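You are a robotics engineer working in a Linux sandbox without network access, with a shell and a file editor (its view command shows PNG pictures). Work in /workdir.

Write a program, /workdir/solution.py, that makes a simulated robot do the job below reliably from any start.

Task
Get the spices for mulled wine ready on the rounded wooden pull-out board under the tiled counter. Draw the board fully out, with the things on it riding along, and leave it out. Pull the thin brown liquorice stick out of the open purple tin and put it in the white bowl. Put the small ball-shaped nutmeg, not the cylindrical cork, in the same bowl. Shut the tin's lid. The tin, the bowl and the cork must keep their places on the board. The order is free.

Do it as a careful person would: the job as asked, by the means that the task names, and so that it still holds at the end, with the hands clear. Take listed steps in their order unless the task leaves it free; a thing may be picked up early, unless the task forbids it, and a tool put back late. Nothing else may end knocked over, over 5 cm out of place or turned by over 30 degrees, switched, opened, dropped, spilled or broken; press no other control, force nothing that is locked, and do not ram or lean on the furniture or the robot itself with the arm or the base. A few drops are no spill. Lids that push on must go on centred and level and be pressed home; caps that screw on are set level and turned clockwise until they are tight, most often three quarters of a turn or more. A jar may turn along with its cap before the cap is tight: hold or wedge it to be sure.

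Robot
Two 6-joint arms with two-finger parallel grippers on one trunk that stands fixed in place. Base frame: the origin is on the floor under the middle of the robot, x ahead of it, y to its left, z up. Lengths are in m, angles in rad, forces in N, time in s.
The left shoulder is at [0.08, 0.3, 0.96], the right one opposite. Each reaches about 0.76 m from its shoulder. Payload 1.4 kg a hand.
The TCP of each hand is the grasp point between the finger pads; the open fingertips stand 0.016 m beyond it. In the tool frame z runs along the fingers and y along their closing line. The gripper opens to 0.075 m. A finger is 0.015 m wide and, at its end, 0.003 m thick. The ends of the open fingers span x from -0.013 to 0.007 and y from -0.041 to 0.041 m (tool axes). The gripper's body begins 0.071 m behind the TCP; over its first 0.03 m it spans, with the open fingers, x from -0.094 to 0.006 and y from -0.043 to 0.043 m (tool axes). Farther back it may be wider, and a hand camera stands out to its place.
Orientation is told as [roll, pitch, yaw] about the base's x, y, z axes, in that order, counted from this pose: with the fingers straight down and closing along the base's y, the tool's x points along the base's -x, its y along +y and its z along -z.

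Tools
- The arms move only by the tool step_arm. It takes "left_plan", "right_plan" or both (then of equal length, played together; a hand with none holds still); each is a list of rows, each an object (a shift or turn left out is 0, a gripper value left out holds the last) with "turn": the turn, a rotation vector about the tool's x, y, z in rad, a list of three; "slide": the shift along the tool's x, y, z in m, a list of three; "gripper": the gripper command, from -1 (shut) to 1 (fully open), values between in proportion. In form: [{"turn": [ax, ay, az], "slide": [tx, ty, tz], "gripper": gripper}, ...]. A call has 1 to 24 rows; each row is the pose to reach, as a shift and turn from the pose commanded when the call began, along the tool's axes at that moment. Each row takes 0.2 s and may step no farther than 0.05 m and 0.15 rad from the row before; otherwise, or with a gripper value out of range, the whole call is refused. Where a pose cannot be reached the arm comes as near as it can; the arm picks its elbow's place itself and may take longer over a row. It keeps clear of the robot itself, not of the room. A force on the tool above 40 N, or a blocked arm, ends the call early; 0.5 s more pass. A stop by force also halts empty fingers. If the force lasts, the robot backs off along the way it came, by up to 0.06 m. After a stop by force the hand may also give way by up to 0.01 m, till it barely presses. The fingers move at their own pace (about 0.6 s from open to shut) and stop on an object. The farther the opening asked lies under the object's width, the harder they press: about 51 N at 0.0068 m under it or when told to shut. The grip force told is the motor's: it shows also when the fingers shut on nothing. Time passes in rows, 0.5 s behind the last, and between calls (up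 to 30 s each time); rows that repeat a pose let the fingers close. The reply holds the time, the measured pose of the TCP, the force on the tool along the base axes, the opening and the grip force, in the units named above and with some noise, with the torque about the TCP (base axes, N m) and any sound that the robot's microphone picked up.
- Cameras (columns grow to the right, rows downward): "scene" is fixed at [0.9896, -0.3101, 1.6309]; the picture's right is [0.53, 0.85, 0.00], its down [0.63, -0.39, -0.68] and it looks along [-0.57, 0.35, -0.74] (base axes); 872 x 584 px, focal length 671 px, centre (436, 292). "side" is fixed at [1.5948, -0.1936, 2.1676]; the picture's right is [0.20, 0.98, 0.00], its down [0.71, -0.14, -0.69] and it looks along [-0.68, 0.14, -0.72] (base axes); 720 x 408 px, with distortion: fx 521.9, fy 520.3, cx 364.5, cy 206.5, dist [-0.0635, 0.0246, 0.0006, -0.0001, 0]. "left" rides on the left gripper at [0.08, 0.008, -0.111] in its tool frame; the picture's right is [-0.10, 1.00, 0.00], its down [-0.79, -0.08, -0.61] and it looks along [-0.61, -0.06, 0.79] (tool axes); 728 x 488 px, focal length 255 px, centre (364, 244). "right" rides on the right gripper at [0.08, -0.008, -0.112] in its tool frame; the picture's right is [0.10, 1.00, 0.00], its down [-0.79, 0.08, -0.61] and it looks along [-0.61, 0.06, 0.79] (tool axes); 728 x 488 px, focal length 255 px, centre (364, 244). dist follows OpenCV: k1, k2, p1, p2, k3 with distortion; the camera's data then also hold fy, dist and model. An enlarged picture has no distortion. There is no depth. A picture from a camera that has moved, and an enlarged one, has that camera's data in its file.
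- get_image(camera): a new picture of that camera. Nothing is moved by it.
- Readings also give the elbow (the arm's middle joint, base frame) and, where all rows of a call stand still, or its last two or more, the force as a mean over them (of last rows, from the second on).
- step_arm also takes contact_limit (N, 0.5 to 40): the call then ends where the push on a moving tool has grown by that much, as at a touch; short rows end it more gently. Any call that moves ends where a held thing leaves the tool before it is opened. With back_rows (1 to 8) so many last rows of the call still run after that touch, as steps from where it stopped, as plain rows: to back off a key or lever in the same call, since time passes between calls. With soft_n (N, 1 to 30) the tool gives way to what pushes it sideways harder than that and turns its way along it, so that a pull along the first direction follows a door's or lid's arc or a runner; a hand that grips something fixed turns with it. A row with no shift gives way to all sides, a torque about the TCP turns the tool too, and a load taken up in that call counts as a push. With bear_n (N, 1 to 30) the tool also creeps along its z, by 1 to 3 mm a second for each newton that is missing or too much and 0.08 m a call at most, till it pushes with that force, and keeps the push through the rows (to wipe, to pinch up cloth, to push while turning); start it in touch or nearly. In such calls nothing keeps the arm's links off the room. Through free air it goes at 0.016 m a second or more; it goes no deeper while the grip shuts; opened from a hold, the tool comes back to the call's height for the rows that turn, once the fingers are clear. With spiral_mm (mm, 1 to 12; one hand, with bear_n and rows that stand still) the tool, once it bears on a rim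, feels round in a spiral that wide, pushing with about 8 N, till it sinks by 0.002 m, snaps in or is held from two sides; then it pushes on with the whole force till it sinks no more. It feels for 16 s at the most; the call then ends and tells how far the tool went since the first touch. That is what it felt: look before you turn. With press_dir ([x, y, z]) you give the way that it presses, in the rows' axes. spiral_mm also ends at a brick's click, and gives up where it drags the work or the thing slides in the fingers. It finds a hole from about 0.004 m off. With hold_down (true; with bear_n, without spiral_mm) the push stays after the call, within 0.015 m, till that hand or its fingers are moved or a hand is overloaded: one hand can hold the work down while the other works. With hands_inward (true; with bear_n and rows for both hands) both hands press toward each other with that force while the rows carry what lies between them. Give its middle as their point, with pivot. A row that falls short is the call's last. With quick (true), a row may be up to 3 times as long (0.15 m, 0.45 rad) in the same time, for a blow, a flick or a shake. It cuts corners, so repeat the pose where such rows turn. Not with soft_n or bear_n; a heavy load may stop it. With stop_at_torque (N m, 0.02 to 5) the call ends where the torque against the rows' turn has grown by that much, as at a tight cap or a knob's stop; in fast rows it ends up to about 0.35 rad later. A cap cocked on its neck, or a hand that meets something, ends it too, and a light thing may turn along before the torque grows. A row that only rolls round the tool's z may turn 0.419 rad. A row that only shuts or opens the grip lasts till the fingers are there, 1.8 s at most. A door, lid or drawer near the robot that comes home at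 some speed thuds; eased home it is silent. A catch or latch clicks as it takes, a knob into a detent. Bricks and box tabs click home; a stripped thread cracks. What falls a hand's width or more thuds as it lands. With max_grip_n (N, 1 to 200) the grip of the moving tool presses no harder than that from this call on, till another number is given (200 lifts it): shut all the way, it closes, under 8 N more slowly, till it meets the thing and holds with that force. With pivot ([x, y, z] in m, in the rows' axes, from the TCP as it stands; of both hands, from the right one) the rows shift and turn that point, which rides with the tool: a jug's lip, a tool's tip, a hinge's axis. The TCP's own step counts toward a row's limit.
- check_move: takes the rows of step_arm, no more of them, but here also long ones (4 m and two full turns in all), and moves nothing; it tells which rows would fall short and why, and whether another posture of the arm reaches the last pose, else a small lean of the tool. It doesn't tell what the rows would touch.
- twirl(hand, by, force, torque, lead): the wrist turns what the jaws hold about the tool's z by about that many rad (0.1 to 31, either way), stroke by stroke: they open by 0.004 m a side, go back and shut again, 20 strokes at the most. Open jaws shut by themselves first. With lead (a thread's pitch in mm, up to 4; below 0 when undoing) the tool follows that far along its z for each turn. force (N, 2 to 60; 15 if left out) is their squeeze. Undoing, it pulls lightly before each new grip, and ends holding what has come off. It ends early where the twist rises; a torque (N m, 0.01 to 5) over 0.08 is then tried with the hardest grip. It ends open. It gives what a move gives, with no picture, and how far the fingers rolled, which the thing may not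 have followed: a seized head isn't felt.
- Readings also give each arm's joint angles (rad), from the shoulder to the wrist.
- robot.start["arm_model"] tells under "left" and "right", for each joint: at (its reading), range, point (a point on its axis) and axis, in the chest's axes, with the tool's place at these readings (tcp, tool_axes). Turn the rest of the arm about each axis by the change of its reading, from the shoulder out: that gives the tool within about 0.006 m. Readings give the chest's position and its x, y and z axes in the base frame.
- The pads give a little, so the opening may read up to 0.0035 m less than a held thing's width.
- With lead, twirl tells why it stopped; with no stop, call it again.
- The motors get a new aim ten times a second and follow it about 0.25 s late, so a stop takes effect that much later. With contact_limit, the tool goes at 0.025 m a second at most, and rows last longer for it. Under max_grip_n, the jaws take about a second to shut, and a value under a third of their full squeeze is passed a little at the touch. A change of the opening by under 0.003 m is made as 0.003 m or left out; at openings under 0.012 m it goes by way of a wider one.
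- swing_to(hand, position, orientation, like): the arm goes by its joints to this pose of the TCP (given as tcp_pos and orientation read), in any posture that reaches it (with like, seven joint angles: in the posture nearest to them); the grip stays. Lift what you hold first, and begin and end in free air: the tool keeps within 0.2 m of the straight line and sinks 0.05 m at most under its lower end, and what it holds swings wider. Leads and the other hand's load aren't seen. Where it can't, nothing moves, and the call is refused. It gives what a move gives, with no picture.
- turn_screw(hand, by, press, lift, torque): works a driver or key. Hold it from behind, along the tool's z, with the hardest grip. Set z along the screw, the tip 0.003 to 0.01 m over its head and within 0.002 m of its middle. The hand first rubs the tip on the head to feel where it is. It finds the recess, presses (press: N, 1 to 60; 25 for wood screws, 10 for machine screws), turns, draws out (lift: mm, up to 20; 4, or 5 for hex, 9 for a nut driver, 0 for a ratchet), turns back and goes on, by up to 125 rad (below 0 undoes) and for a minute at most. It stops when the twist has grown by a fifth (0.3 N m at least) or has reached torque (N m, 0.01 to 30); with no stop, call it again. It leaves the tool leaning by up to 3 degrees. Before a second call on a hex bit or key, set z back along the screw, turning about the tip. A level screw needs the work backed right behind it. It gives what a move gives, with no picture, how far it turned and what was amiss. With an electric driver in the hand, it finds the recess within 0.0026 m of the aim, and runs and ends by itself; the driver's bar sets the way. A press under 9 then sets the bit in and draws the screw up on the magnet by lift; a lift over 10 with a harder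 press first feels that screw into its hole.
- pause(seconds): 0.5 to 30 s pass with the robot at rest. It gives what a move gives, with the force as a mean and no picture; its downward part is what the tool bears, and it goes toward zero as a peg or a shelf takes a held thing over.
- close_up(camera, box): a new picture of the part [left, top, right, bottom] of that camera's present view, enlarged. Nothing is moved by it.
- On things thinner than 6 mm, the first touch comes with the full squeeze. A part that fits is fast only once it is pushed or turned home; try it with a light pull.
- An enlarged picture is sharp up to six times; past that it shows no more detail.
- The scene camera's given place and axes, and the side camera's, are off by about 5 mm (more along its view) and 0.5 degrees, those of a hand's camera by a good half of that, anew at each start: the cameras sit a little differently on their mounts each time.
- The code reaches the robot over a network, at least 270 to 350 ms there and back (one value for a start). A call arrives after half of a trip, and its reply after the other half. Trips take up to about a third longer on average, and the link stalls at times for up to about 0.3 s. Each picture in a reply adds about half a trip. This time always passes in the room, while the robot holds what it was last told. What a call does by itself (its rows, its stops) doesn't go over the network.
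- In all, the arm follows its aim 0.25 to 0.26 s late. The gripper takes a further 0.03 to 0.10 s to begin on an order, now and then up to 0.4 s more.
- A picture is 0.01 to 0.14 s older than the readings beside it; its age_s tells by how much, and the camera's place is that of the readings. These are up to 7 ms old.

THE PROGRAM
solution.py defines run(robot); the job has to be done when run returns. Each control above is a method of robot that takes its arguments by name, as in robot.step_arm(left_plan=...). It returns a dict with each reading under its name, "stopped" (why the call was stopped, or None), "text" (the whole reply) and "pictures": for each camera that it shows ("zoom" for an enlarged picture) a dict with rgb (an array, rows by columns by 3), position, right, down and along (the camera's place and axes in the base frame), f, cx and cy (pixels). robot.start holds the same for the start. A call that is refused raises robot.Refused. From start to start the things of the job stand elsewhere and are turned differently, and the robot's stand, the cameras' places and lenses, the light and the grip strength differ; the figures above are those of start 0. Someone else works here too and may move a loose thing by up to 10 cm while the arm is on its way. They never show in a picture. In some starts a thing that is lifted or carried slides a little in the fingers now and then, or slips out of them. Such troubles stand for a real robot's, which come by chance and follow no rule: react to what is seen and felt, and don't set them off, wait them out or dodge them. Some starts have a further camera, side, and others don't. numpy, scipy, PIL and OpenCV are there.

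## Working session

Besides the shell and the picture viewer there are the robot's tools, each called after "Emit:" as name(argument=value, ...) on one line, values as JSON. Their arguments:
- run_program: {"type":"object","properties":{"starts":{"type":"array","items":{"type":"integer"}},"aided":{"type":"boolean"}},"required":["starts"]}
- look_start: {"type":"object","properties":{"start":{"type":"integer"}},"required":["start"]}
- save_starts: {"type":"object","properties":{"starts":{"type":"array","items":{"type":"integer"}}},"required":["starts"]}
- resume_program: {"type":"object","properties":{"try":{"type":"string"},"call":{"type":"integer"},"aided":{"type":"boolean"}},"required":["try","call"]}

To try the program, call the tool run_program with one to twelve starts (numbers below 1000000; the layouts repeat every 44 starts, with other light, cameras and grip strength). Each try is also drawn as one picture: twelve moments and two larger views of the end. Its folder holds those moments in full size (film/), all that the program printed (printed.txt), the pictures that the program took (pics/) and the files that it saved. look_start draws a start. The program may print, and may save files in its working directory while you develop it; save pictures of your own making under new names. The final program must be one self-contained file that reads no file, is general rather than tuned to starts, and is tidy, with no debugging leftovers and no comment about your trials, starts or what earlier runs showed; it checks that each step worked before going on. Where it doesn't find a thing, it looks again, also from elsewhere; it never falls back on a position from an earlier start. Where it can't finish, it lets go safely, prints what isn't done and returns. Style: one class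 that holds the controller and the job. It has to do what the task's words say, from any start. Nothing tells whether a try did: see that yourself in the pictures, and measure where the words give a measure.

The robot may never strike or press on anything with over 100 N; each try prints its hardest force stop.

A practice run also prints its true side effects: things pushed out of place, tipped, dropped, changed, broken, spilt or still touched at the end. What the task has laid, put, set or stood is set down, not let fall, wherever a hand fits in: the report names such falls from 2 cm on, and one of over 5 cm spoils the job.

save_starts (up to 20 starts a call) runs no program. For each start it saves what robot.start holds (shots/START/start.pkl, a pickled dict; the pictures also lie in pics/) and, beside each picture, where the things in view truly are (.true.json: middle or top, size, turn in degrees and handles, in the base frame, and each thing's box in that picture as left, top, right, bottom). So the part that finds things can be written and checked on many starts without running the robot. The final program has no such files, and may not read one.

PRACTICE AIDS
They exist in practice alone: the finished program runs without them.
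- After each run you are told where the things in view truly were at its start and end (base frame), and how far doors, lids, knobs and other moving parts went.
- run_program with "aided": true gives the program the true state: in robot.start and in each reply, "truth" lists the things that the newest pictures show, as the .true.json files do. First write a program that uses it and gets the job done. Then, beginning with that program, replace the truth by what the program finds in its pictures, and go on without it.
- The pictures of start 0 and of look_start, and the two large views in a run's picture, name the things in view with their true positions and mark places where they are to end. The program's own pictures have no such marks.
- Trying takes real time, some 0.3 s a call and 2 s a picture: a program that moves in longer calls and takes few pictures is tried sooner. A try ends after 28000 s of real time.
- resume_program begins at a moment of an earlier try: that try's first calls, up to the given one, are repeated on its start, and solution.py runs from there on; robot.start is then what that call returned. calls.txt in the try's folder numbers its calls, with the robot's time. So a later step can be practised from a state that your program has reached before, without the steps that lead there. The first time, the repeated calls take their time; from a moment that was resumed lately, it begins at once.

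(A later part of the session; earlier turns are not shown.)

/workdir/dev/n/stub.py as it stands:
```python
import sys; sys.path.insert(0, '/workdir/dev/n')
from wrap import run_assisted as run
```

```bash
cd /workdir; sed -n 800,1170p dev/n/job.py
```

```text
            best = tries[np.argsort(-rate(tries, half)[0])[:25]].mean(0)
        score, frames = rate(best[None], half)
        return score[0], frames[0]

    def recognise(self, view, name):
        """Tells whether a thing shows in a view. Its place is noted, or forgotten if that is seen to be empty."""
        searches, in_sight = [], 1
        if name in self.things:
            known, where = self.things[name], self.whereabouts[name]
            pixels = project(view, swell(apply(known, self.spine(name)), 1.3 * CAPSULES[name][1]))
            in_sight = sample(self.surface(view, where, name), pixels).mean()
            searches.append((where, known, (NEEDED[name][where] - KNOWN) * max(in_sight, 0.7)))
        if in_sight > 0.5:
            searches += [(where, None, needed) for where, needed in NEEDED[name].items()
                         if where != "bowl" or name in self.lifted]
        finds = []
        for where, near, needed in searches:
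            score, frame = self.search(view, name, where, near)
            if score > needed and not (name == "nutmeg" and where == "board" and self.like_cork(view, frame, score)):
                finds.append((score - needed, frame, where))
        if finds:
            _, self.things[name], self.whereabouts[name] = max(finds, key=lambda find: find[0])
        elif in_sight > 0.85:
            self.things.pop(name, None)
        return bool(finds)

    def forget(self, name):
        """Forgets where a thing and all those outside the bowl lie, so that they are sought anew."""
        self.things = {other: frame for other, frame in self.things.items()
                       if other != name and self.whereabouts[other] == "bowl"}

    def like_cork(self, view, frame, score):
        """Whether the cork's outline fits there almost as well as a ball's with this score."""
        return self.search(view, "cork", "board", frame)[0] > score - 0.1

    def spot(self, name, cameras):
        """Looks for a thing with these cameras as they stand, and for the cork till that is found.

        From the fixed cameras' height the cork can look like a ball, so they seek the nutmeg only beside it.
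        """
        for camera in cameras:
            anywhere = name not in self.things or "cork" not in self.things or self.whereabouts[name] == "board"
            around = np.vstack(self.parts("tin", "bowl", *["board"] * anywhere))
            view = self.look(camera, around[apply(inv(self.frames["counter"]), around)[:, 0] > 0])
            if view is None:
                continue
            cork_known = "cork" in self.things or self.recognise(view, "cork")
            if (cork_known or name == "stick" or camera in HANDS) and self.recognise(view, name):
                return True
        return False

    def locate(self, name):
        """Finds a thing: as the cameras stand, then with the arms out of the way, then from close by."""
        if self.working and name in self.things and self.spot(name, [self.working]):
            return
        self.park()
        if self.spot(name, self.fixed_cameras):
            return
        tin = self.frames["tin"]
        likely = self.things[name][:3, 3] if name in self.things else tin[:3, 3] + 0.1 * tin[:3, 0] * (name == "nutmeg")
        for target in (likely, tin[:3, 3], self.frames["bowl"][:3, 3]):
            for hand in HANDS:
                for side in (0.0, 0.6, -0.6):
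                    self.peer(hand, target, side)
                    if self.spot(name, [hand]):
                        return
        self.forget(name)
        raise RuntimeError(f"the {name} is nowhere to be seen")

    def survey(self):
        """Takes the arms aside, and finds the tin, the bowl, the counter's edge and the board."""
        for hand in HANDS:
            self.centre_camera(hand)
            self.play(hand, [PARKED], 0.028)
        for camera in self.fixed_cameras:
            self.frames = {}
            view = self.picture(camera, grid((0.2, 0.9), (-0.6, 0.6), [BOARD_TOP]))
            purple = np.uint8((view["hues"][PURPLE] > 0.25) & view["clear"])
            _, _, sizes, centres = cv2.connectedComponentsWithStats(purple)
            if len(sizes) < 2:
                continue
            eye = view["frame"][:3, 3]
            ray = view["frame"][:3, :3] @ np.append(centres[1 + sizes[1:, -1].argmax()] - view["centre"], view["f"])
            middle = eye + ray * (BOARD_TOP + 0.06 - eye[2]) / ray[2] - 0.06 * Z
            around = pose(middle) @ turn(Z, np.arange(12) * np.pi / 6)
            if not (self.fit(view, "tin", around @ pose(-0.02 * X), (0.02, 0.02, 0.2))
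                    and self.fit(view, "bowl", around @ pose(0.22 * X), (0.06, 0.06, 0.001))):
                continue
            self.fit(view, "tin", [self.frames["tin"]], (0.01, 0.01, 0.1))
            guesses = self.frames["tin"] @ pose(np.outer([-0.08, -0.13], X))
            if not self.fit(view, "counter", guesses, (0.03, 0.001, 0.02), 0.25):
                continue
            middle = (inv(self.frames["counter"]) @ (self.frames["tin"] + self.frames["bowl"]) / 2)[1, 3]
            guesses = self.frames["counter"] @ pose(grid((0.02, 0.05, 0.1, 0.17), (middle - 0.04, middle + 0.04), [0]))
            if self.fit(view, "board", guesses, (0.03, 0.04, 0.001), 0.3):
                self.look("scene")
                self.places = {name: inv(self.frames["board"]) @ self.frames[name] for name in ("tin", "bowl")}
                return True
        return False

    # The job

    def pull(self, hand, outward, room):
        """Pulls at the board in short steps. Gives how far the hand came and whether it met the stop."""
        start, moved = self.tool(hand)[:3, 3], [0.0, 0.0]
        for asked in np.arange(0.01, room + 0.1, 0.01):
            slide = self.tool(hand)[:3, :3].T @ outward * 0.01
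            self.step(hand, [{"slide": (slide * share).tolist()} for share in (0.5, 1)])
            moved.append((self.tool(hand)[:3, 3] - start) @ outward)
            if self.opening(hand) < BOARD_THICKNESS / 2:
                break
            if self.state["stopped"] or asked - moved[-1] > 0.05:
                return moved[-1], moved[-1] > room - 0.04
            if moved[-1] > room - 0.04 and asked > 0.025 and moved[-1] - moved[-3] < 0.01:
                return moved[-1], True
        return moved[-1], False

    def draw_board(self):
        """Tells whether the board is at its stop; if not, pinches its edge and pulls it there."""
        if self.drawn is not None:
            self.park()
            self.look("scene")
            back = (self.drawn - self.travels()).min()
            if back < 0.006:
                return True
            self.frames["board"], self.drawn = self.frames["board"] @ pose(-back * X), None
        hand, board = "right", self.frames["board"]
        outward, room = board[:3, 0], BOARD_OUT - (inv(self.frames["counter"]) @ board)[0, 3]
        self.spot("nutmeg", self.fixed_cameras)
        self.calibrate(hand)
        angle, swing, tilt, side = np.radians(grid(range(-30, 61, 5), range(-30, 31, 10), (0, 6, 12), (-90, 90))).T
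        rim = np.c_[np.cos(angle), np.sin(angle)]
        normal = unit(np.c_[rim / BOARD_FRONT, 0 * angle])
        inside = np.c_[rim * BOARD_FRONT, 0 * angle - BOARD_THICKNESS / 2] - 0.022 * normal
        heading = np.arctan2(-normal[:, 1], -normal[:, 0]) + swing
        grips = pose(inside) @ pointing(heading, np.pi / 2 - tilt) @ turn(Z, side)
        shifts = np.stack([0.07 * normal, 0 * normal, 0 * normal + (room + 0.02) * X, 0.06 * normal + room * X], 1)
        routes = board @ pose(shifts) @ grips[:, None]
        bonus = -0.015 * tilt - 0.005 * np.abs(swing) - 0.003 * np.abs(angle - 0.35)
        k = self.choose(hand, routes, bonus, FULLY_OPEN, 0.02, False)[1]
        if k is None:
            raise RuntimeError("the board's edge is out of reach")
        self.grip(hand, FULLY_OPEN)
        self.approach(hand, routes[k, 0])
        self.creep(hand, routes[k, 0], routes[k, 1])
        self.grip(hand, 0.0)
        moved, at_stop = self.pull(hand, outward, room)
        self.slide(hand, pose(-0.012 * outward * at_stop) @ self.tool(hand))
        self.grip(hand, FULLY_OPEN)
        self.slide(hand, pose(board[:3, :3] @ shifts[k, 0]) @ self.tool(hand))
        if self.ride(moved * outward) @ outward > moved - 0.02 and at_stop:
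            self.drawn = self.travels()
        return self.drawn is not None

    def travels(self):
        """How far the tin and the bowl are from the counter's edge."""
        return np.array([(inv(self.frames["counter"]) @ self.frames[name])[0, 3] for name in ("tin", "bowl")])

    def ride(self, guess):
        """Measures how far the board has carried its things, and moves their models along."""
        tin, corners = self.frames["tin"], np.vstack(self.parts("tin", "bowl"))
        view = self.picture("scene", np.vstack([corners, corners + guess]))
        bowl = self.frames.pop("bowl")
        if not self.fit(view, "tin", pose(np.outer([1, 0.7, 0.35, 0], guess)) @ tin, (0.02, 0.008, 0.03)):
            self.frames["tin"] = pose(guess) @ tin
        shift = (self.frames["tin"] - tin)[:3, 3]
        self.frames.update(bowl=pose(shift) @ bowl, board=pose(shift) @ self.frames["board"])
        self.things = {name: pose(shift) @ frame for name, frame in self.things.items()}
        self.fit(view, "bowl", [self.frames["bowl"]], (0.01, 0.01, 0.001))
        return shift

    def hand_for(self, name):
        """The hand that takes a thing best, and if it can, straight on to the bowl."""
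        merits = {}
        for hand in HANDS:
            merit, direct = self.prospect(hand, name, self.things[name], self.whereabouts[name])
            merits[hand] = merit + 0.006 * (1 + self.relays[name]) * direct
        if max(merits.values()) == -np.inf:
            self.forget(name)
            raise RuntimeError(f"no hand can get at the {name}")
        return max(merits, key=merits.get)

    def hover(self, hand, name):
        """Brings the hand over a thing and looks at it again, till it lies as planned. Gives the way down."""
        where = self.whereabouts[name]
        for _ in range(4):
            planned = self.things[name]
            route = self.plan_grasp(hand, name, planned, where)[1]
            if route is None:
                break
            self.approach(hand, route[0])
            self.spot(name, [hand] + self.fixed_cameras)
            if name not in self.things or self.whereabouts[name] != where:
                break
            move = inv(planned) @ self.things[name]
            if norm(move[:3, 3] * [0.4 if name == "stick" else 1, 1, 1]) < 0.008 and abs(move[1, 0]) < 0.15:
                return pose((self.things[name] - planned)[:3, 3]) @ route
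        raise RuntimeError(f"the {name} isn't where the {hand} hand can take it")

    def pick(self, name):
        """Sets the fingertips down on both sides of a thing, grips it and lifts it."""
        hand = self.hand_for(name)
        self.calibrate(hand)
        self.grip(hand, OPENINGS[name])
        route = self.hover(hand, name)
        self.settle(hand, route[0])
        self.slide(hand, route[2])
        self.settle(hand, route[2], 0.0015)
        self.slide(hand, pose(0.005 * Z) @ route[3], pace=0.006)
        self.press(hand, 2)
        self.grip(hand, 0.0, 25)
        self.held = name, inv(route[3]) @ self.things.pop(name)
        self.check_hold(hand)
        self.lifted.add(name)
        self.slide(hand, route[0])
        self.settle(hand, route[0], 0.005)

    def check_hold(self, hand):
        name = self.held[0]
        if not 0.8 < self.opening(hand) / CAPSULES[name][1] < 3:
            self.held = None
            raise RuntimeError(f"the {hand} hand doesn't hold the {name}")

    def put_down(self, hand):
        """Sets the held thing down in the bowl or, if that is out of reach, on the board for the other hand."""
        self.check_hold(hand)
        (name, grasp), tool = self.held, self.tool(hand)
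        merit, route, frame = self.plan_into_bowl(hand, name, tool @ grasp, tool)
        where = "bowl" if merit > (-0.006 if hand == "right" else 0.0) else "board"
        if where == "board":
            _, route, frame = self.plan_relay(hand, name, tool @ grasp, tool)
        if route is None:
            raise RuntimeError(f"no place to set the {name} down")
        bowl = self.frames["bowl"]
        self.approach(hand, route[0])
        self.check_hold(hand)
        self.look("scene")
        if norm((self.frames["bowl"] - bowl)[:3, 3]) > 0.015:
            raise RuntimeError("the bowl has been moved")
        self.look(hand)
        self.settle(hand, route[0], 0.003)
        self.slide(hand, route[2])
        self.slide(hand, route[3], pace=0.006)
        self.settle(hand, route[3], 0.004)
        self.check_hold(hand)
        self.grip(hand, self.opening(hand) + 0.014)
        self.held, self.things[name], self.whereabouts[name] = None, frame, where
        self.relays[name] += where == "board"
        self.slide(hand, route[0])

    def bring(self, name, *goals):
        """Tells whether a thing is seen on one of these surfaces; if not, moves it on."""
        if not self.held:
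            self.locate(name)
            if self.whereabouts[name] in goals:
                return True
            self.pick(name)
        self.put_down(self.working)
        return False

    def see_lid(self):
        """Finds the tin anew, and the angle at which its lid's outline shows best. Tells whether it shows at all."""
        tin, lid = self.frames["tin"], self.lid
        view = self.picture("scene", apply(tin, rounded_box(TIN_HALF + 0.05, (0, 0.17))))
        for widely, angles in ((False, (0, 15, 30, 50, 70, 90, 110)), (True, (0, 110))):
            fits = [(0, lid, tin)]
            for self.lid in np.radians(angles):
                self.frames["tin"] = tin
                if self.seek(view, "tin") if widely else self.fit(view, "tin", [tin], (0.012, 0.012, 0.08)):
                    points, normals, hues = self.edges(view, "tin")
                    drop, seen = contrast(view, project(view, points), normals, hues, 3)
                    merit = (np.clip(drop, 0, 0.3) - 0.13)[seen].sum() * (1.3 if self.lid == lid else 1)
                    fits.append((merit, self.lid, self.frames["tin"]))
            merit, self.lid, self.frames["tin"] = max(fits, key=lambda fit: fit[0])
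            if merit > 0:
                return True
        return False

    def shut_lid(self):
        """Tells whether the lid is seen to be shut; if not, guides it down with the shut fingers."""
        self.park()
        seen = self.see_lid()
        if self.lid == 0:
            return seen
        lid = self.lid
        arc = turn(Y, np.linspace(lid, 0, 9)) @ pose([-0.075, 0, LID_THICKNESS + 0.003])
        tips = (self.frames["tin"] @ pose(HINGE) @ arc)[:, :3, 3]
        tips = np.vstack([tips[0] + 0.04 * self.lid_frame()[:3, 2], tips])
        swing, tilt = grid(np.linspace(-0.6, 0.6, 9), np.radians([48, 55, 62, 69])).T
        axes = pose(axes=self.frames["tin"][:3, :3]) @ pointing(np.pi + swing, tilt) @ pose(-0.016 * Z)
        routes, bonus = pose(tips) @ axes[:, None], -0.005 * np.abs(swing) - 0.01 * np.abs(tilt - 0.96)
        self.lid = 0.0
        plans = {hand: self.choose(hand, routes[:, :-1], bonus - 0.01 * (hand == "left"), 0.0) for hand in HANDS}
        self.lid, hand = lid, max(HANDS, key=lambda arm: plans[arm][0])
        if plans[hand][1] is None:
            raise RuntimeError("the lid is out of reach")
        route = routes[plans[hand][1]]
        self.calibrate(hand)
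        self.grip(hand, 0.0)
        self.approach(hand, route[0])
        self.slide(hand, *route[1:], pace=0.008)
        self.press(hand, 3)
        self.lid = 0.0
        self.slide(hand, pose(0.07 * Z) @ self.tool(hand))
        return False

    def back_off(self):
        """Draws an empty working hand back from whatever it has met."""
        hand = self.working
        if self.held and self.opening(hand) < 0.8 * CAPSULES[self.held[0]][1]:
            self.held = None
        if hand and not self.held:
            self.grip(hand, min(self.opening(hand) + 0.02, FULLY_OPEN))
            self.step(hand, [{"slide": [0, 0, -0.01 * row]} for row in range(1, 6)])

    def let_go(self):
        """Lowers a thing that is still held till it touches, and opens the hand."""
        if self.held:
            hand = self.working
            down, height = -self.tool(hand)[2, :3], self.tool(hand)[2, 3] - BOARD_TOP - 0.012
            rows = [{"slide": (down * depth).tolist()} for depth in np.linspace(0, height, 24)]
            self.step(hand, rows, contact_limit=15)
            self.held = None
            self.back_off()

    def withdraw(self):
        """Takes the hands clear, and tells whether the tin and the bowl have kept their places on the board."""
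        self.park()
        self.look("scene")
        moves = [inv(self.frames["board"] @ place) @ self.frames[name] for name, place in self.places.items()]
        return all(norm(move[:3, 3]) < 0.05 and norm(turn_vector(move)) < 0.5 for move in moves)

    def persist(self, tries, step, *arguments):
        """Repeats a step till it tells that it is done."""
        for _ in range(tries):
            try:
                if step(*arguments):
                    return True
            except (RuntimeError, self.robot.Refused) as trouble:
                print(trouble)
                self.back_off()
        self.let_go()
        return False

    def run(self):
        """Goes through the job twice: the second round finds that each part still holds, or mends it."""
        if not self.persist(3, self.survey):
            print("Nothing done: the tin, the bowl and the board were not found.")
            return
        done = {"lid shut": False}
        for _ in range(2):
            done["board out"] = self.persist(4, self.draw_board)
            if self.persist(8, self.bring, "stick", "board", "bowl"):
                done["lid shut"] = self.persist(5, self.shut_lid)
            for name in ("nutmeg", "stick"):
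                done[f"{name} in the bowl"] = self.persist(8, self.bring, name, "bowl")
        done["hands clear, tin and bowl in place"] = self.persist(3, self.withdraw)
        missing = [goal for goal, reached in done.items() if not reached]
        print("Not done: " + "; ".join(missing) if missing else "Done.")


def run(robot):
    Job(robot).run()
```

```bash
cd /workdir; cat solution.py | head -40; ls runs/031_start55 runs/032_start55; cat dev/n/lg.py dev/n/ed.py dev/n/rep.py dev/n/s2.py dev/n/t2.py
```

```text
def run(robot):
    s=robot.start
    print(s['text'])
    r=robot.close_up(camera='scene',box=[250,130,600,365])
runs/031_start55:
calls.txt
film
film.png
pics
printed.txt
solution.py

runs/032_start55:
calls.txt
film
film.png
pics
printed.txt
solution.py
# short digest of run logs
import sys,glob,re
for pat in sys.argv[1:]:
  for r in sorted(glob.glob('/workdir/runs/'+pat),key=lambda p:(p.split('_')[0],int(p.split('start')[-1]))):
    L=open(r+'/log.txt').read().split('\n');o=[]
    for l in L:
        t=l[10:].strip();n=l[:3].strip()
        if t.startswith('press'):
            m=re.match(r'press (\d+) d \[(.*?)\] tips (\S+)',t);o.append('p%s(%s,dz%s)'%(m[1],m[3],m[2].split()[-1]))
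        elif t.startswith('> pick'):o.append('| '+t[7:10])
        elif t.startswith('grip') and ' 0.000 ->' in t:o.append(t[5].upper()+'%.0f'%(1e3*float(t.split()[4])))
        elif t.startswith('relay'):o.append(t.replace(' ',''))
        elif t.startswith('lid#'):o.append('lid'+'/'.join(t.split()[1:]))
        elif t.startswith(('PRINT','WRONG','Traceback')):o.append('**%s %s**'%(n,t.replace('PRINT ','')[:70]))
        elif t.startswith('!!') and 'None' not in t:o.append('**%s %s**'%(n,t[:60]))
        elif 'thud' in t:o.append('thud')
        elif 'NOMATCH' in t:o.append('nomatch@'+n)
        elif t.startswith('rec') and ' NO ' in t and 'unseen' not in t:o.append('no-%s@%s'%(t[4:7],n))
    print(r.split('/')[-1],L[-2][4:9],' '.join(o))
import re
def sub(s,a,b,n=1):
    assert s.count(a)>=1,a
    return s.replace(a,b)
def meth(s,name,new):
    """replace a method (or remove it) by name"""
    a=re.search(r'(    @staticmethod\n)?    def %s\('%name,s).start()
    m=re.compile(r'\n\n(    (def |@|# )|\ndef )').search(s,s.index('def '+name+'(',a))
    return s[:a]+new.strip('\n')+s[m.start():] if new else s[:a]+s[m.start()+2:]
# replay helpers
from job import *
import job,pickle,sys,glob,copy
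from core import mont
np.set_printoptions(precision=1,suppress=True,linewidth=220)
class Rob:
    Refused=KeyError
    def __init__(s,d):
        s.start=copy.deepcopy(d['start'])
        for c,p in s.start['pictures'].items(): p['rgb']=np.zeros(p['rgb'],np.uint8)
        s.pic=dict(d['pic'],rgb=cv2.imdecode(d['pic']['rgb'],1))
    def get_image(s,camera):return dict(pictures={camera:s.pic})
    def close_up(s,camera,box):return dict(pictures=dict(zoom=s.pic))
def load(f,cls=Job):
    d=pickle.load(open(f,'rb'));j=cls(Rob(d));j.state=d['state']
    for k,v in d['job'].items():setattr(j,k,v)
    return j,d
def wire(im,v,parts,c=(0,255,0)):
    for p in parts:
        p=p[(p-v['frame'][:3,3])@v['frame'][:3,2]>.005]
        if len(p)>2:cv2.polylines(im,[cv2.convexHull(np.round(project(v,p)).astype(np.int32))],True,c,1)
    return im
def bgr(p):return np.ascontiguousarray(p['rgb'][...,::-1]).copy()
from rep import *
ims=[]
for a in sys.argv[2:]:
    r,k=a.split(':');j,d=load('/workdir/runs/%s/v%03d.pkl'%(r,int(k)))
    im=bgr(j.robot.pic)
    v=j.look(d['camera'],d['around'])
    if v is not None:
        wire(im,v,j.parts('tin','bowl'))
        for n,f in j.things.items():
            for p in project(v,apply(f,j.spine(n))):cv2.circle(im,tuple(int(x) for x in p),1,(0,0,255),-1)
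    cv2.putText(im,a+' '+d['camera'],(4,24),0,.7,(0,255,255),2);ims.append(im)
c=int(sys.argv[1]);mont(ims,c,min(728,1500//c))
# kinematic dry run with the truth
from job import *
import job,pickle,sys,time
sys.path.insert(0,'..');import kin
np.set_printoptions(precision=3,suppress=True,linewidth=220)
class Fake:
    Refused=KeyError
    def __init__(s,n): s.start=pickle.load(open(f'/workdir/shots/{n}/start.pkl','rb'))
class J(Job):
    def __init__(s,n):
        Job.__init__(s,Fake(n));s.state={k:v for k,v in s.state.items() if k!='pictures'};s.T=T=kin.truth(n);s.log=[]
        fr=lambda p,y=-135:pose([p[0],p[1],.8])@turn(Z,np.radians(y))
        s.frames['tin']=fr(T['sweet tin']['centre']);s.frames['bowl']=fr(T['soup bowl']['centre'])
        s.frames['board']=fr(np.array(T['pull-out board']['handles'][0])-.275*kin.U);s.frames['counter']=s.frames['board']@pose(-.025*X)
        s.things['stick']=pose(T['liquorice root']['centre'])@turn(Z,np.radians(T['liquorice root']['yaw']))
        for k,t in T.items():
            if 'cork' in k: s.things['cork']=pose(t['centre'])@turn(Y,np.pi/2)
        s.things['nutmeg']=pose([*T['nutmeg']['centre'][:2],.8105])
    def centre_camera(s,h):pass
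    def survey(s):return True
    def play(s,hand,path,pace):
        s.el=min(s.el,np.array(path)[:,2].min());s.j5=min(s.j5,np.sin(np.array(path)[:,4]).min());q=np.zeros(7);q[JOINTS]=path[-1];s.state[hand+'_joint angles']=q
    def step(s,*a,**k):pass
    def travel(s,hand,goal):
        rec=[];pl=s.play
        s.play=lambda h,p,pc:(rec.append(p),pl(h,p,pc))
        try:Job.travel(s,hand,goal)
        finally: del s.play
        g=s.clearance(hand,rec[0],s.opening(hand));P=s.chain(hand,rec[0])[0][:,:3,3]
        if s.held and (g.min()<.012 or P[:,2].max()>1): s.log.append('carry[gap %.0f zmax %.0f edge %.0f]'%(g.min()*1e3,(P[:,2].max()-.8)*1e3,s.inside_edge(P).min()*1e3))
        elif not s.held and g.min()<min(.015,g[-1]-.003): s.log.append('TRAVEL %.0f'%(g.min()*1e3))
    def grip(s,hand,o,force=200):
        s.state[hand+'_gripper_width']=o if o or force==200 else 2*CAPSULES[s.cur][1]
    def look(s,c,around=None):
        if c=='scene':return None
        s.error[c][0]=1e-9;s.doubt[c]=s.doubt[c]*.1
        return dict(matched=True)
    def spot(s,name,c):
        if name in s.things:s.cur=name
        return True
    def pull(s,hand,o,room):
        s.slide(hand,pose(.15*o)@s.tool(hand));t=s.tool(hand);l=inv(s.frames['board'])@t
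        s.log.append('pull v%.2f'%l[1,3]+s.e());return .15,True
    def ride(s,g):
        for k in('tin','bowl','board'):s.frames[k]=pose(g)@s.frames[k]
        s.things={k:pose(g)@f for k,f in s.things.items()};return g
    def see_lid(s):return True
    def pick(s,name):
        Job.pick(s,name);h=s.working;t=s.tool(h)
        s.log.append('%s %s m%.0f tilt%.0f'%(h[0].upper(),name,s.merit[h,name]*1e3,np.degrees(np.arccos(-t[2,2])))+s.e())
    merit={};el=9;j5=9
    def e(s):
        r=' e%.2f'%s.el+(' J5=%.2f'%s.j5 if s.j5<.45 else '');s.el=s.j5=9;return r
    def plan_grasp(s,hand,name,*a):
        r=Job.plan_grasp(s,hand,name,*a);s.merit[hand,name]=r[0];return r
    def plan_into_bowl(s,*a):
        r=Job.plan_into_bowl(s,*a);s.lm=r[0];return r
    def plan_relay(s,*a):
        r=Job.plan_relay(s,*a);s.lm=r[0];return r
    def put_down(s,h):
        n=s.held[0];Job.put_down(s,h);s.log.append('->%s m%.0f'%(s.whereabouts[n],s.lm*1e3)+s.e())
    def shut_lid(s):
        r=Job.shut_lid(s)
        if not r:s.log.append('lid '+s.working[0].upper()+s.e())
        return r
if __name__=='__main__':
  for n in map(int,sys.argv[1:]):
    j=J(n);t0=time.time();j.run();print(n,' | '.join(j.log),'%.0fs'%(time.time()-t0),flush=True)
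```

```bash
cd /workdir; cp dev/n/stub.py solution.py; sed -n 1,110p runs/030_start55/log.txt | cut -c1-220; ls runs/030_start55 | head -80
```

```text
  4   4.9  look#2 scene 53/60 True dtin [-0.2  0. ] off [ 5.5 -9.8]
  4   4.9  > draw_board
  5   4.9   look#3 scene 90/95 True dtin [-2.1  1.3] off [ 3.4 -8.5]
  5   4.9     rec cork board boa:0.50 err [1. 1. 2.] (unseen)
  5   4.9     rec nutmeg board tin:0.29 boa:0.47 nearc:0.23 err [ 20. -12.   1.] 
  5   4.9   WRONG nutmeg
  9  14.4   look#4 right 175/200 OK d [  5.9 -18.2 -16.8] [-4.2  3.3  0.4] err [-0.9  1.1  0.3  3.7  0.4 -1.9] [10.7 -1.9  1.4]
 11  16.8   look#5 right 109/136 OK d [-0.2  0.2  0.8] [0.  0.3 0. ] err [-0.9  1.   0.3  4.   0.3 -1.8] [12.2 -1.7  1.6]
 12  18.7   grip right 0.075 -> 0.0749 F [-6.7 -1.3 -4.5]
 24  37.4   grip right 0.000 -> 0.0293 F [-2.7 -0.5 -1.3]
 43  61.1   pull (np.float64(0.15699116358285234), True) room 0.146 F [17.8 12.2 -3.8]
 45  64.4   !! right None ['right hand out of reach, approached as far as the arm can: row 1 (row 1: joint 4 at its end (1 is at the shoulder); short by 0.0 m and 0.052 rad)'] F [0.9 0.7 1. ]
 45  64.4   grip right 0.075 -> 0.0749 F [0.9 0.7 1. ]
 47  66.5   ride#6 [-104.4 -105.8    0. ] [-109.3 -112.7    0. ] 0.2
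 47  66.5  > locate stick
 51  74.7   look#7 scene 84/95 True dtin [-0.4  0.3] off [ 4.5 -7.9]
 51  74.7     rec stick tin tin:0.48 boa:0.29 err [-1.  3.  0.] dyaw -1 
 51  74.7  > pick stick
 51  74.7   plan right stick tin 12 tilt 21
 51  74.7   bowlplan right 14
 51  74.7   plan left stick tin 12 tilt 21
 51  74.7   bowlplan left -inf
 55  84.1   look#8 right 186/243 OK d [ 1.2 -2.   2.4] [-0.4 -0.2  0.2] err [-0.7  0.4  0.6  4.4  0.7 -2. ] [15.6 -2.4  1.2]
 56  86.3   grip right 0.026 -> 0.0265 F [-5.  -4.9 -2.5]
 56  86.3   plan right stick tin 12 tilt 21
 60  94.2   look#9 right 207/228 OK d [2.2 6.2 0.4] [ 1.4 -0.4  0.1] err [-0.6  0.3  0.2  3.7 -0.2 -1.9] [16.4 -1.9 -1.1]
 60  94.2     rec stick tin nears:0.56 tin:0.56 boa:0.00 err [0. 1. 0.] dyaw 1 
 67 105.6   press 2 d [  1.2   1.  -14.7] tips 804.0 F [0.  1.1 5.2]
 68 107.7   grip right 0.000 -> 0.0090 F [2.3 1.9 4. ]
 68 107.7   grasp miss [ 0.4  3.  -0.1] [-0.5  0.  -0. ]
 70 111.2  > put_down right
 70 111.2   bowlplan right 14
 74 121.4   PRINT DROP stick from 172
 76 124.5  PRINT the right arm was stopped: the thing left the tool
 76 124.5  > back_off
 77 125.8   grip right 0.020 -> 0.0199 F [-0.8  0.  -0.7]
 78 127.6  > locate stick
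 81 132.1   look#10 scene 83/95 True dtin [1.5 1.3] off [ 5.1 -7.7]
 81 132.1     rec stick bowl tin:0.14 bow:0.54 boa:0.29 err [ 5. -1.  6.] dyaw -4 
 81 132.1  > shut_lid
 82 132.1   lid#11 110 109.9
 87 143.3   look#12 right 178/254 OK d [-0.8 -4.8 -0.1] [-0.8  0.3 -0.9] err [-0.8  0.3 -0.1  4.8  0.5 -1.4] [16.2 -1.4 -1.9]
 88 145.2   grip right 0.000 -> 0.0000 F [1.  0.4 0.9]
 92 156.3   travel right gap 40 (ends 44 40) miss [25.5 10.9 51. ]
 99 171.7   press 3 d [ 3.5  2.3 -1.7] tips 891.0 F [-0.1 -0.5  4.6]
100 173.7  > shut_lid
104 181.4   lid#13 UNSEEN 110.0
104 181.4  > shut_lid
105 181.4   lid#14 UNSEEN 110.0
105 181.4  > shut_lid
106 181.4   lid#15 UNSEEN 110.0
106 181.4  > shut_lid
107 181.4   lid#16 UNSEEN 110.0
107 181.4  > let_go
107 181.4  > locate nutmeg
108 181.4   look#17 scene 82/96 True dtin [0. 0.] off [71.8  2.9]
108 181.4     rec nutmeg NO nearn:0.00  
109 181.4   look#18 side 66/133 False dtin [0. 0.] off [71.8  2.9]
112 219.3   look#19 right 97/171 OK d [ 0.7 -1.7 -0.3] [-0.2  0.  -0.2] err [-0.7  0.3 -0.1  4.9  0.8 -1.2] [17.5 -3.1 -2. ]
112 219.3     rec nutmeg NO nearn:0.00  
115 223.3   look#20 right 87/152 OK d [1.2 0.1 0.3] [ 0.1 -0.2  0. ] err [-0.6  0.4 -0.3  4.8  0.8 -1.1] [17.9 -3.7 -2.3]
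115 223.3     rec nutmeg NO nearn:0.00  
118 228.2   look#21 right 77/145 NOMATCH d [0. 0. 0.] [-0.  0. -0.] err [-0.6  0.4 -0.3  4.8  0.8 -1.1] [17.9 -3.7 -2.3]
118 228.2     rec nutmeg NO nearn:0.00  
124 241.1   look#22 left 44/163 NOMATCH d [0. 0. 0.] [-0. -0.  0.] err [0. 0. 0. 0. 0. 0.] [0. 0. 0.]
124 241.1     rec nutmeg NO nearn:0.00  
127 246.5   look#23 left 39/136 NOMATCH d [0. 0. 0.] [-0. -0. -0.] err [0. 0. 0. 0. 0. 0.] [0. 0. 0.]
127 246.5     rec nutmeg NO nearn:0.00  
129 253.2   travel left gap 57 (ends 76 57) miss [-1.  -0.3 13. ]
131 254.4   look#24 left 29/143 NOMATCH d [0. 0. 0.] [-0. -0.  0.] err [0. 0. 0. 0. 0. 0.] [0. 0. 0.]
131 254.4     rec nutmeg board nearn:0.26 nearc:0.00 tin:0.24 boa:0.30 err [-35. -20.   1.] 
131 254.4   WRONG nutmeg
131 254.4  > pick nutmeg
131 254.4   plan right nutmeg board 12 tilt 21
131 254.4   bowlplan right 8
131 254.4   plan left nutmeg board 11 tilt 22
131 254.4   bowlplan left -9
138 270.1   look#25 right 93/209 NOMATCH d [0. 0. 0.] [ 0.  0. -0.] err [-0.6  0.4 -0.3  4.8  0.8 -1.1] [17.9 -3.7 -2.3]
141 273.9   look#26 right 42/153 NOMATCH d [0. 0. 0.] [0. 0. 0.] err [-0.6  0.4 -0.3  4.8  0.8 -1.1] [17.9 -3.7 -2.3]
144 278.7   look#27 right 104/212 NOMATCH d [0. 0. 0.] [ 0.  0. -0.] err [-0.6  0.4 -0.3  4.8  0.8 -1.1] [17.9 -3.7 -2.3]
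146 281.8   look#28 right 85/203 NOMATCH d [0. 0. 0.] [ 0.  0. -0.] err [-0.6  0.4 -0.3  4.8  0.8 -1.1] [17.9 -3.7 -2.3]
148 284.1   look#29 right 102/218 NOMATCH d [0. 0. 0.] [-0. -0. -0.] err [-0.6  0.4 -0.3  4.8  0.8 -1.1] [17.9 -3.7 -2.3]
151 288.5   look#30 right 24/133 NOMATCH d [0. 0. 0.] [-0.  0. -0.] err [-0.6  0.4 -0.3  4.8  0.8 -1.1] [17.9 -3.7 -2.3]
155 295.5   look#31 scene 0/60 True dtin [0. 0.] off [71.8  2.9]
155 295.5  PRINT the right camera doesn't make out the tin
155 295.5  > back_off
155 295.5  > locate nutmeg
156 295.5   look#32 scene 80/96 True dtin [0. 0.] off [71.8  2.9]
156 295.5     rec nutmeg NO nearn:0.00  
157 295.5   look#33 side 66/133 False dtin [0. 0.] off [71.8  2.9]
160 306.6   look#34 right 106/178 OK d [-0.1 -0.3 -0.4] [ 0.1  0.2 -0.1] err [-0.7  0.4 -0.3  4.9  0.7 -1. ] [18.1 -4.  -2.4]
160 306.6     rec nutmeg NO nearn:0.00  
163 310.6   look#35 right 89/153 OK d [0.4 0.2 0.7] [ 0.1 -0.1 -0.1] err [-0.7  0.4 -0.4  4.9  0.7 -1. ] [18.  -4.  -2.4]
163 310.6     rec nutmeg NO nearn:0.00  
166 315.7   look#36 right 80/150 NOMATCH d [0. 0. 0.] [-0. -0.  0.] err [-0.7  0.4 -0.4  4.9  0.7 -1. ] [18.  -4.  -2.4]
166 315.7     rec nutmeg NO nearn:0.00  
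175 331.8   look#37 left 36/171 NOMATCH d [0. 0. 0.] [ 0. -0. -0.] err [0. 0. 0. 0. 0. 0.] [0. 0. 0.]
175 331.8     rec nutmeg NO nearn:0.00  
179 338.2   look#38 left 43/139 NOMATCH d [0. 0. 0.] [-0. -0.  0.] err [0. 0. 0. 0. 0. 0.] [0. 0. 0.]
179 338.2     rec nutmeg NO nearn:0.00  
182 344.5   look#39 left 14/158 NOMATCH d [0. 0. 0.] [ 0. -0. -0.] err [0. 0. 0. 0. 0. 0.] [0. 0. 0.]
182 344.5     rec nutmeg board nearn:0.30 nearc:0.00 tin:0.26 boa:0.28 err [-40. -12.   1.] 
182 344.5   WRONG nutmeg
182 344.5  > pick nutmeg
182 344.5   plan right nutmeg board 12 tilt 21
182 344.5   bowlplan right 8
182 344.5   plan left nutmeg board 11 tilt 29
182 344.5   bowlplan left -13
189 360.3   look#40 right 93/209 NOMATCH d [0. 0. 0.] [ 0.  0. -0.] err [-0.7  0.4 -0.4  4.9  0.7 -1. ] [18.  -4.  -2.4]
192 364.1   look#41 right 38/150 NOMATCH d [0. 0. 0.] [-0. -0. -0.] err [-0.7  0.4 -0.4  4.9  0.7 -1. ] [18.  -4.  -2.4]
calls.txt
film
film.png
log.txt
path008.pkl
path010.pkl
path015.pkl
path050.pkl
path054.pkl
path059.pkl
path080.pkl
path085.pkl
path092.pkl
path1000.pkl
path1002.pkl
path1005.pkl
path1008.pkl
path1012.pkl
path1017.pkl
path1019.pkl
path1022.pkl
path1025.pkl
path1028.pkl
path103.pkl
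path1030.pkl
path1033.pkl
path1038.pkl
path1041.pkl
path1043.pkl
path1047.pkl
path1051.pkl
path1054.pkl
path1056.pkl
path1059.pkl
path1063.pkl
path1066.pkl
path1068.pkl
path1072.pkl
path1074.pkl
path1076.pkl
path1079.pkl
path1083.pkl
path111.pkl
path113.pkl
path117.pkl
path120.pkl
path123.pkl
path125.pkl
path129.pkl
path134.pkl
path137.pkl
path139.pkl
path143.pkl
path145.pkl
path147.pkl
path150.pkl
path154.pkl
path159.pkl
path161.pkl
path165.pkl
path168.pkl
path171.pkl
path176.pkl
path181.pkl
path185.pkl
path188.pkl
path190.pkl
path194.pkl
path197.pkl
path199.pkl
path202.pkl
path206.pkl
path211.pkl
path213.pkl
path216.pkl
path219.pkl
path222.pkl
path225.pkl
path228.pkl
path233.pkl
```

```bash
cd /workdir; sed -n 1,120p runs/030_start61/log.txt | cut -c1-220
```

```text
  4   4.9  look#2 scene 65/65 True dtin [0.  0.1] off [-4.3 -6.2]
  4   4.9  > draw_board
  5   4.9   look#3 scene 72/79 True dtin [ 0.1 -0.1] off [-4.2 -6.3]
  5   4.9     rec cork NO boa:0.22  (unseen)
  6   4.9   look#4 side 114/135 True dtin [0. 0.] off [-4.2 -6.3]
  6   4.9     rec cork board boa:0.40  (unseen)
  6   4.9     rec nutmeg board tin:0.31 boa:0.57 nearc:0.31 err [-5.  4.  1.] 
 10  16.1   look#5 right 210/222 OK d [ -7.8 -21.   -5.2] [-4.8  1.9  1. ] err [-0.3 -0.6  0.1  4.8  1.1 -2.8] [ 1.7 -3.7  1.7]
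 15  21.7   look#6 right 122/151 OK d [-0.1 -0.5 -2.7] [-0.5  0.3 -0.3] err [-0.  -0.1 -0.1  5.   1.7 -2.6] [ 1.9 -5.2  2.2]
 16  23.5   grip right 0.075 -> 0.0751 F [4.6 3.  1.8]
 26  40.5   grip right 0.000 -> 0.0290 F [-8.4 -0.5  1.2]
 46  65.8   pull (np.float64(0.15900052972352305), True) room 0.136 F [23.2 12.6 -2.7]
 48  69.3   !! right None ["right hand out of reach, approached as far as the arm can: row 1 (row 1: the arm can't take that pose from this posture; short by 0.0 m and 0.07 rad)"] F [-0.7  0.4  0.9]
 48  69.3   grip right 0.075 -> 0.0748 F [-0.7  0.4  0.9]
 50  71.5   ride#7 [-103.9 -105.3    0. ] [-108.1 -116.6    0. ] 0.2
 50  71.5  > locate stick
 54  79.9   look#8 scene 98/107 True dtin [ 0.3 -0.2] off [-1.8 -5.8]
 54  79.9     rec stick tin tin:0.56 boa:0.20 err [-0. -0.  0.] dyaw 0 
 54  79.9  > pick stick
 54  79.9   plan right stick tin -inf 
 54  79.9   plan left stick tin 11 tilt 21
 54  79.9   bowlplan left -inf
 57  87.3   look#9 left 118/123 OK d [-2.4 -5.7  1.5] [-1.9  0.6  1.3] err [-0.1 -0.1 -0.1 -0.3 -1.1  2. ] [-1.4 -1.6 -0.1]
 59  90.2   look#10 left 121/145 OK d [-1.  -1.  -1.3] [-0.5  0.3  0.2] err [-0.3  0.2 -0.1 -0.6 -1.6  2.3] [-3.6 -1.3  0.2]
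 60  92.2   grip left 0.026 -> 0.0258 F [-1.5  1.6 -2. ]
 60  92.2   plan left stick tin 11 tilt 21
 64  99.0   look#11 left 191/240 OK d [ 1.9  1.7 -1.8] [ 0.4 -0.2  0.1] err [-0.5  0.6 -0.6 -0.5 -1.1  2.1] [-4.1 -1.5 -0.3]
 64  99.0     rec stick tin nears:0.56 tin:0.56 boa:0.18 err [-2.  2.  0.] dyaw 2 
 72 112.2   press 2 d [  1.    0.  -15.8] tips 802.9 F [ 1.7 -0.4  4.1]
 73 114.0   grip left 0.000 -> 0.0093 F [ 3.6 -2.7  4.8]
 73 114.0   grasp miss [-2.7 -0.8  2.5] [ 0.3 -1.4 -0.1]
 75 117.7  > put_down left
 75 117.7   bowlplan left -inf
 75 117.7   bowlplan right 13
 75 117.7   bowlplan right 13
 75 117.7   bowlplan right 8
 75 117.7   bowlplan right 8
 75 117.7   bowlplan right 13
 75 117.7   relay 5
 79 132.3   PRINT DROP stick from 123
 81 135.4  PRINT the left arm was stopped: the thing left the tool
 81 135.4  > back_off
 82 136.6   grip left 0.021 -> 0.0206 F [-5.   0.3 -1.6]
 83 138.7   !! left None ['left hand out of reach, approached as far as the arm can: row 5 (row 5: joint 4 at its end (1 is at the shoulder); short by 0.006 m and 0.0 rad)'] F [-5.1  0.7 -1.7]
 83 138.7  > locate stick
 87 145.6   look#12 scene 97/109 True dtin [1.5 0.7] off [-2.3 -6.1]
 87 145.6     rec stick board tin:0.16 bow:-0.10 boa:0.56 err [ 3. -2.  0.] dyaw -0 
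 87 145.6  > shut_lid
 88 145.6   lid#13 110 110.0
 92 153.9   look#14 right 135/143 OK d [3.3 2.5 2.9] [ 0.4 -0.9  0.1] err [ 0.4 -0.1 -0.2  4.   2.  -2.5] [ 2.9 -7.2  4.2]
 93 156.0   grip right 0.000 -> 0.0000 F [-2.2 -1.7 -2. ]
 99 171.1   !! right None ['heard: thud'] F [-6.6 -4.1  1.5]
100 174.0   press 3 d [ 8.5  6.1 -1.1] tips 880.5 F [-1.5 -0.2  3. ]
101 176.0  > shut_lid
105 184.2   lid#15 0 -0.0
105 184.2  > locate nutmeg
106 184.2   look#16 scene 86/95 True dtin [-0.   0.1] off [-0.9 -7.6]
106 184.2     rec nutmeg board nearn:0.46 nearc:0.00 tin:-0.02 boa:0.46 nearc:0.00 err [2. 1. 1.] 
106 184.2  > pick nutmeg
106 184.2   plan right nutmeg board 12 tilt 22
106 184.2   bowlplan right 14
106 184.2   plan left nutmeg board 12 tilt 22
106 184.2   bowlplan left -11
110 193.4   look#17 right 174/216 OK d [ 0.9 -0.5 -0.2] [ 0.1 -0.  -0.4] err [ 0.2  0.  -0.2  3.9  2.1 -2.2] [ 2.4 -6.9  4.3]
111 195.4   grip right 0.046 -> 0.0464 F [-0.2  0.   0.2]
111 195.4   plan right nutmeg board 12 tilt 22
115 201.2   look#18 right 121/187 OK d [ 1.9 -0.6 -0.3] [-0.5 -0.4  0.6] err [ 0.5  0.2 -0.7  4.1  2.6 -2.6] [ 3.9 -8.8  3.4]
115 201.2     rec nutmeg board nearn:0.60 nearc:0.03 tin:0.10 boa:0.60 nearc:-0.00 err [-3. -3.  1.] 
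121 211.1   press 2 d [ 1.3  0.8 -0.2] tips 806.8 F [-2.2 -2.8  4.4]
122 214.3   grip right 0.000 -> 0.0000 F [-2.6 -1.5  2.5]
122 214.3   grasp miss [-7.5 -1.8 -1.5] [ 0.9 -1.2 -0.1]
122 214.3  PRINT the right hand doesn't hold the nutmeg
122 214.3  > back_off
123 215.6   grip right 0.020 -> 0.0200 F [-3.6 -1.1  2.4]
124 217.4  > locate nutmeg
127 223.8   look#19 scene 86/96 True dtin [ 0. -0.] off [-0.9 -7.6]
127 223.8     rec nutmeg NO tin:-0.09 boa:0.33  
128 223.8   look#20 side 116/136 True dtin [0. 0.] off [-0.9 -7.6]
128 223.8     rec nutmeg NO tin:0.02 boa:0.41  
131 230.3   look#21 right 164/176 OK d [ 0.5  0.6 -0.7] [0.1 0.  0.1] err [ 0.6  0.2 -0.6  4.   2.5 -2.7] [ 4.6 -8.8  2.9]
131 230.3     rec nutmeg NO tin:0.11 boa:0.32  
133 233.3   look#22 right 151/162 OK d [ 0.1 -0.8 -1.4] [-0.4  0.1  0. ] err [ 0.8  0.4 -0.5  4.   2.8 -2.6] [ 5.2 -9.8  3. ]
133 233.3     rec nutmeg NO tin:0.11 boa:0.34  
136 238.5   look#23 right 117/142 OK d [0.1 2.3 1. ] [ 0.8 -0.2  0. ] err [ 1.1  0.3 -0.6  3.6  2.5 -2.1] [  6.  -11.9   3.2]
136 238.5     rec nutmeg NO tin:0.03 boa:0.45  
143 252.0   look#24 left 143/145 OK d [-0.1 -2.7  1.8] [-0.3 -0.1 -0.5] err [-0.5  0.9 -1.2 -0.5 -1.6  1.7] [-5.6 -2.3  0.4]
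143 252.0     rec nutmeg NO tin:0.11 boa:0.38  
148 258.0   look#25 left 118/136 OK d [-0.9 -1.1 -0.5] [ 0.1  0.2 -0.3] err [-0.5  1.  -1.4 -0.3 -1.8  1.5] [-6.1 -2.7  0.3]
148 258.0     rec nutmeg NO tin:0.15 boa:0.45  
152 265.7   look#26 left 113/123 OK d [ 1.7  0.5 -1.6] [ 0.2 -0.3 -0.2] err [-0.4  1.1 -1.1 -0.8 -1.5  1.2] [-5.5 -2.   0.5]
152 265.7     rec nutmeg NO tin:0.13 boa:0.35  
159 279.3   look#27 right 187/208 OK d [-0.9 -0.7 -0.4] [-0.2  0.2 -0.1] err [ 1.2  0.4 -0.7  4.   2.6 -1.9] [  6.  -12.1   3.1]
159 279.3     rec nutmeg NO tin:0.11 boa:0.12  
162 283.5   look#28 right 107/149 OK d [-0.1  1.  -0.2] [-0.1 -0.1  0. ] err [ 1.3  0.4 -0.6  3.9  2.7 -1.8] [  6.3 -12.1   3. ]
162 283.5     rec nutmeg NO tin:0.06 boa:0.30  
165 288.5   look#29 right 174/192 OK d [0.4 1.2 0.7] [ 0.5 -0.1  0.1] err [ 1.4  0.4 -0.7  3.6  2.5 -1.8] [  6.6 -12.8   3. ]
165 288.5     rec nutmeg NO tin:0.09 boa:0.30  
172 302.1   look#30 left 135/137 OK d [-0.8  1.  -0.3] [0.  0.2 0.2] err [-0.6  1.1 -1.  -0.6 -1.6  1.3] [-5.8 -2.4  0.6]
172 302.1     rec nutmeg NO tin:0.15 boa:0.40  
174 305.1   look#31 left 138/183 OK d [ 0.7 -0.3  1.1] [ 0.1 -0.4 -0. ] err [-0.5  0.9 -0.9 -0.8 -1.3  1.2] [-5.7 -2.6  0.6]
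174 305.1     rec nutmeg NO tin:0.00 boa:0.40  
178 311.4   look#32 left 105/110 OK d [-0.9  0.3  0.5] [ 0.1  0.1 -0. ] err [-0.5  0.9 -1.  -0.6 -1.3  1.2] [-5.8 -2.7  0.7]
178 311.4     rec nutmeg NO tin:0.07 boa:0.30  
185 324.2   look#33 right 186/190 OK d [ 0.4  1.5 -1.1] [ 0.  -0.  -0.3] err [ 1.6  0.3 -0.5  3.4  2.7 -1.3] [  7.7 -12.8   2.3]
185 324.2     rec nutmeg NO tin:0.11 boa:0.43  
188 328.4   look#34 right 126/126 OK d [-0.5  1.1 -0.4] [-0.1  0.1  0.2] err [ 1.8  0.2 -0.3  3.4  2.8 -1.3] [  8.1 -12.8   2.2]
188 328.4     rec nutmeg NO tin:0.03 boa:0.45  
191 333.8   look#35 right 178/212 OK d [0.2 2.5 1.2] [ 0.2 -0.2  0.8] err [ 2.   0.3 -0.6  3.2  2.5 -1.8] [  7.7 -13.1   2.5]
191 333.8     rec nutmeg NO tin:0.05 boa:0.12  
197 346.8   look#36 left 185/185 OK d [ 0.2 -0.6  0.3] [ 0.  -0.1 -0.1] err [-0.5  0.9 -1.1 -0.6 -1.2  1. ] [-6.  -3.   0.6]
197 346.8     rec nutmeg NO tin:0.00 boa:0.13  
200 351.0   look#37 left 159/201 OK d [ 0.5 -1.5 -1. ] [ 0.2 -0.1 -0.5] err [-0.5  1.1 -1.1 -1.  -1.5  0.3] [-6.6 -4.   0.6]
200 351.0     rec nutmeg NO tin:0.01 boa:0.14  
203 357.6   look#38 left 97/113 OK d [-1.9 -2.1 -2. ] [ 0.1  0.3 -0.3] err [-0.2  1.  -0.7 -1.  -1.5  0.3] [-5.7 -4.  -0.1]
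203 357.6     rec nutmeg NO tin:0.00 boa:0.00  
203 357.6  PRINT the nutmeg is nowhere to be seen
203 357.6  > back_off
204 360.0   grip left 0.041 -> 0.0406 F [-0.3 -0.3 -0.2]
205 361.9  > locate nutmeg
209 368.2   look#39 scene 87/96 True dtin [-0.  0.] off [-0.9 -7.6]
```

```bash
cd /workdir/dev/n; export OMP_NUM_THREADS=1 OPENBLAS_NUM_THREADS=1; python3 s2.py 2 030_start61:16 030_start61:18 030_start61:19 030_start61:20 030_start61:21 030_start61:23; sed -n 113,124p /workdir/runs/030_start61/calls.txt | cut -c1-400
```

```text
113 200.1 s step_arm
114 201.2 s step_arm
115 201.5 s get_image
116 203.1 s step_arm
117 204.7 s step_arm
118 205.8 s step_arm
119 206.8 s step_arm
120 208.2 s step_arm
121 211.1 s step_arm
122 214.3 s step_arm
123 215.6 s step_arm
124 217.4 s step_arm
```

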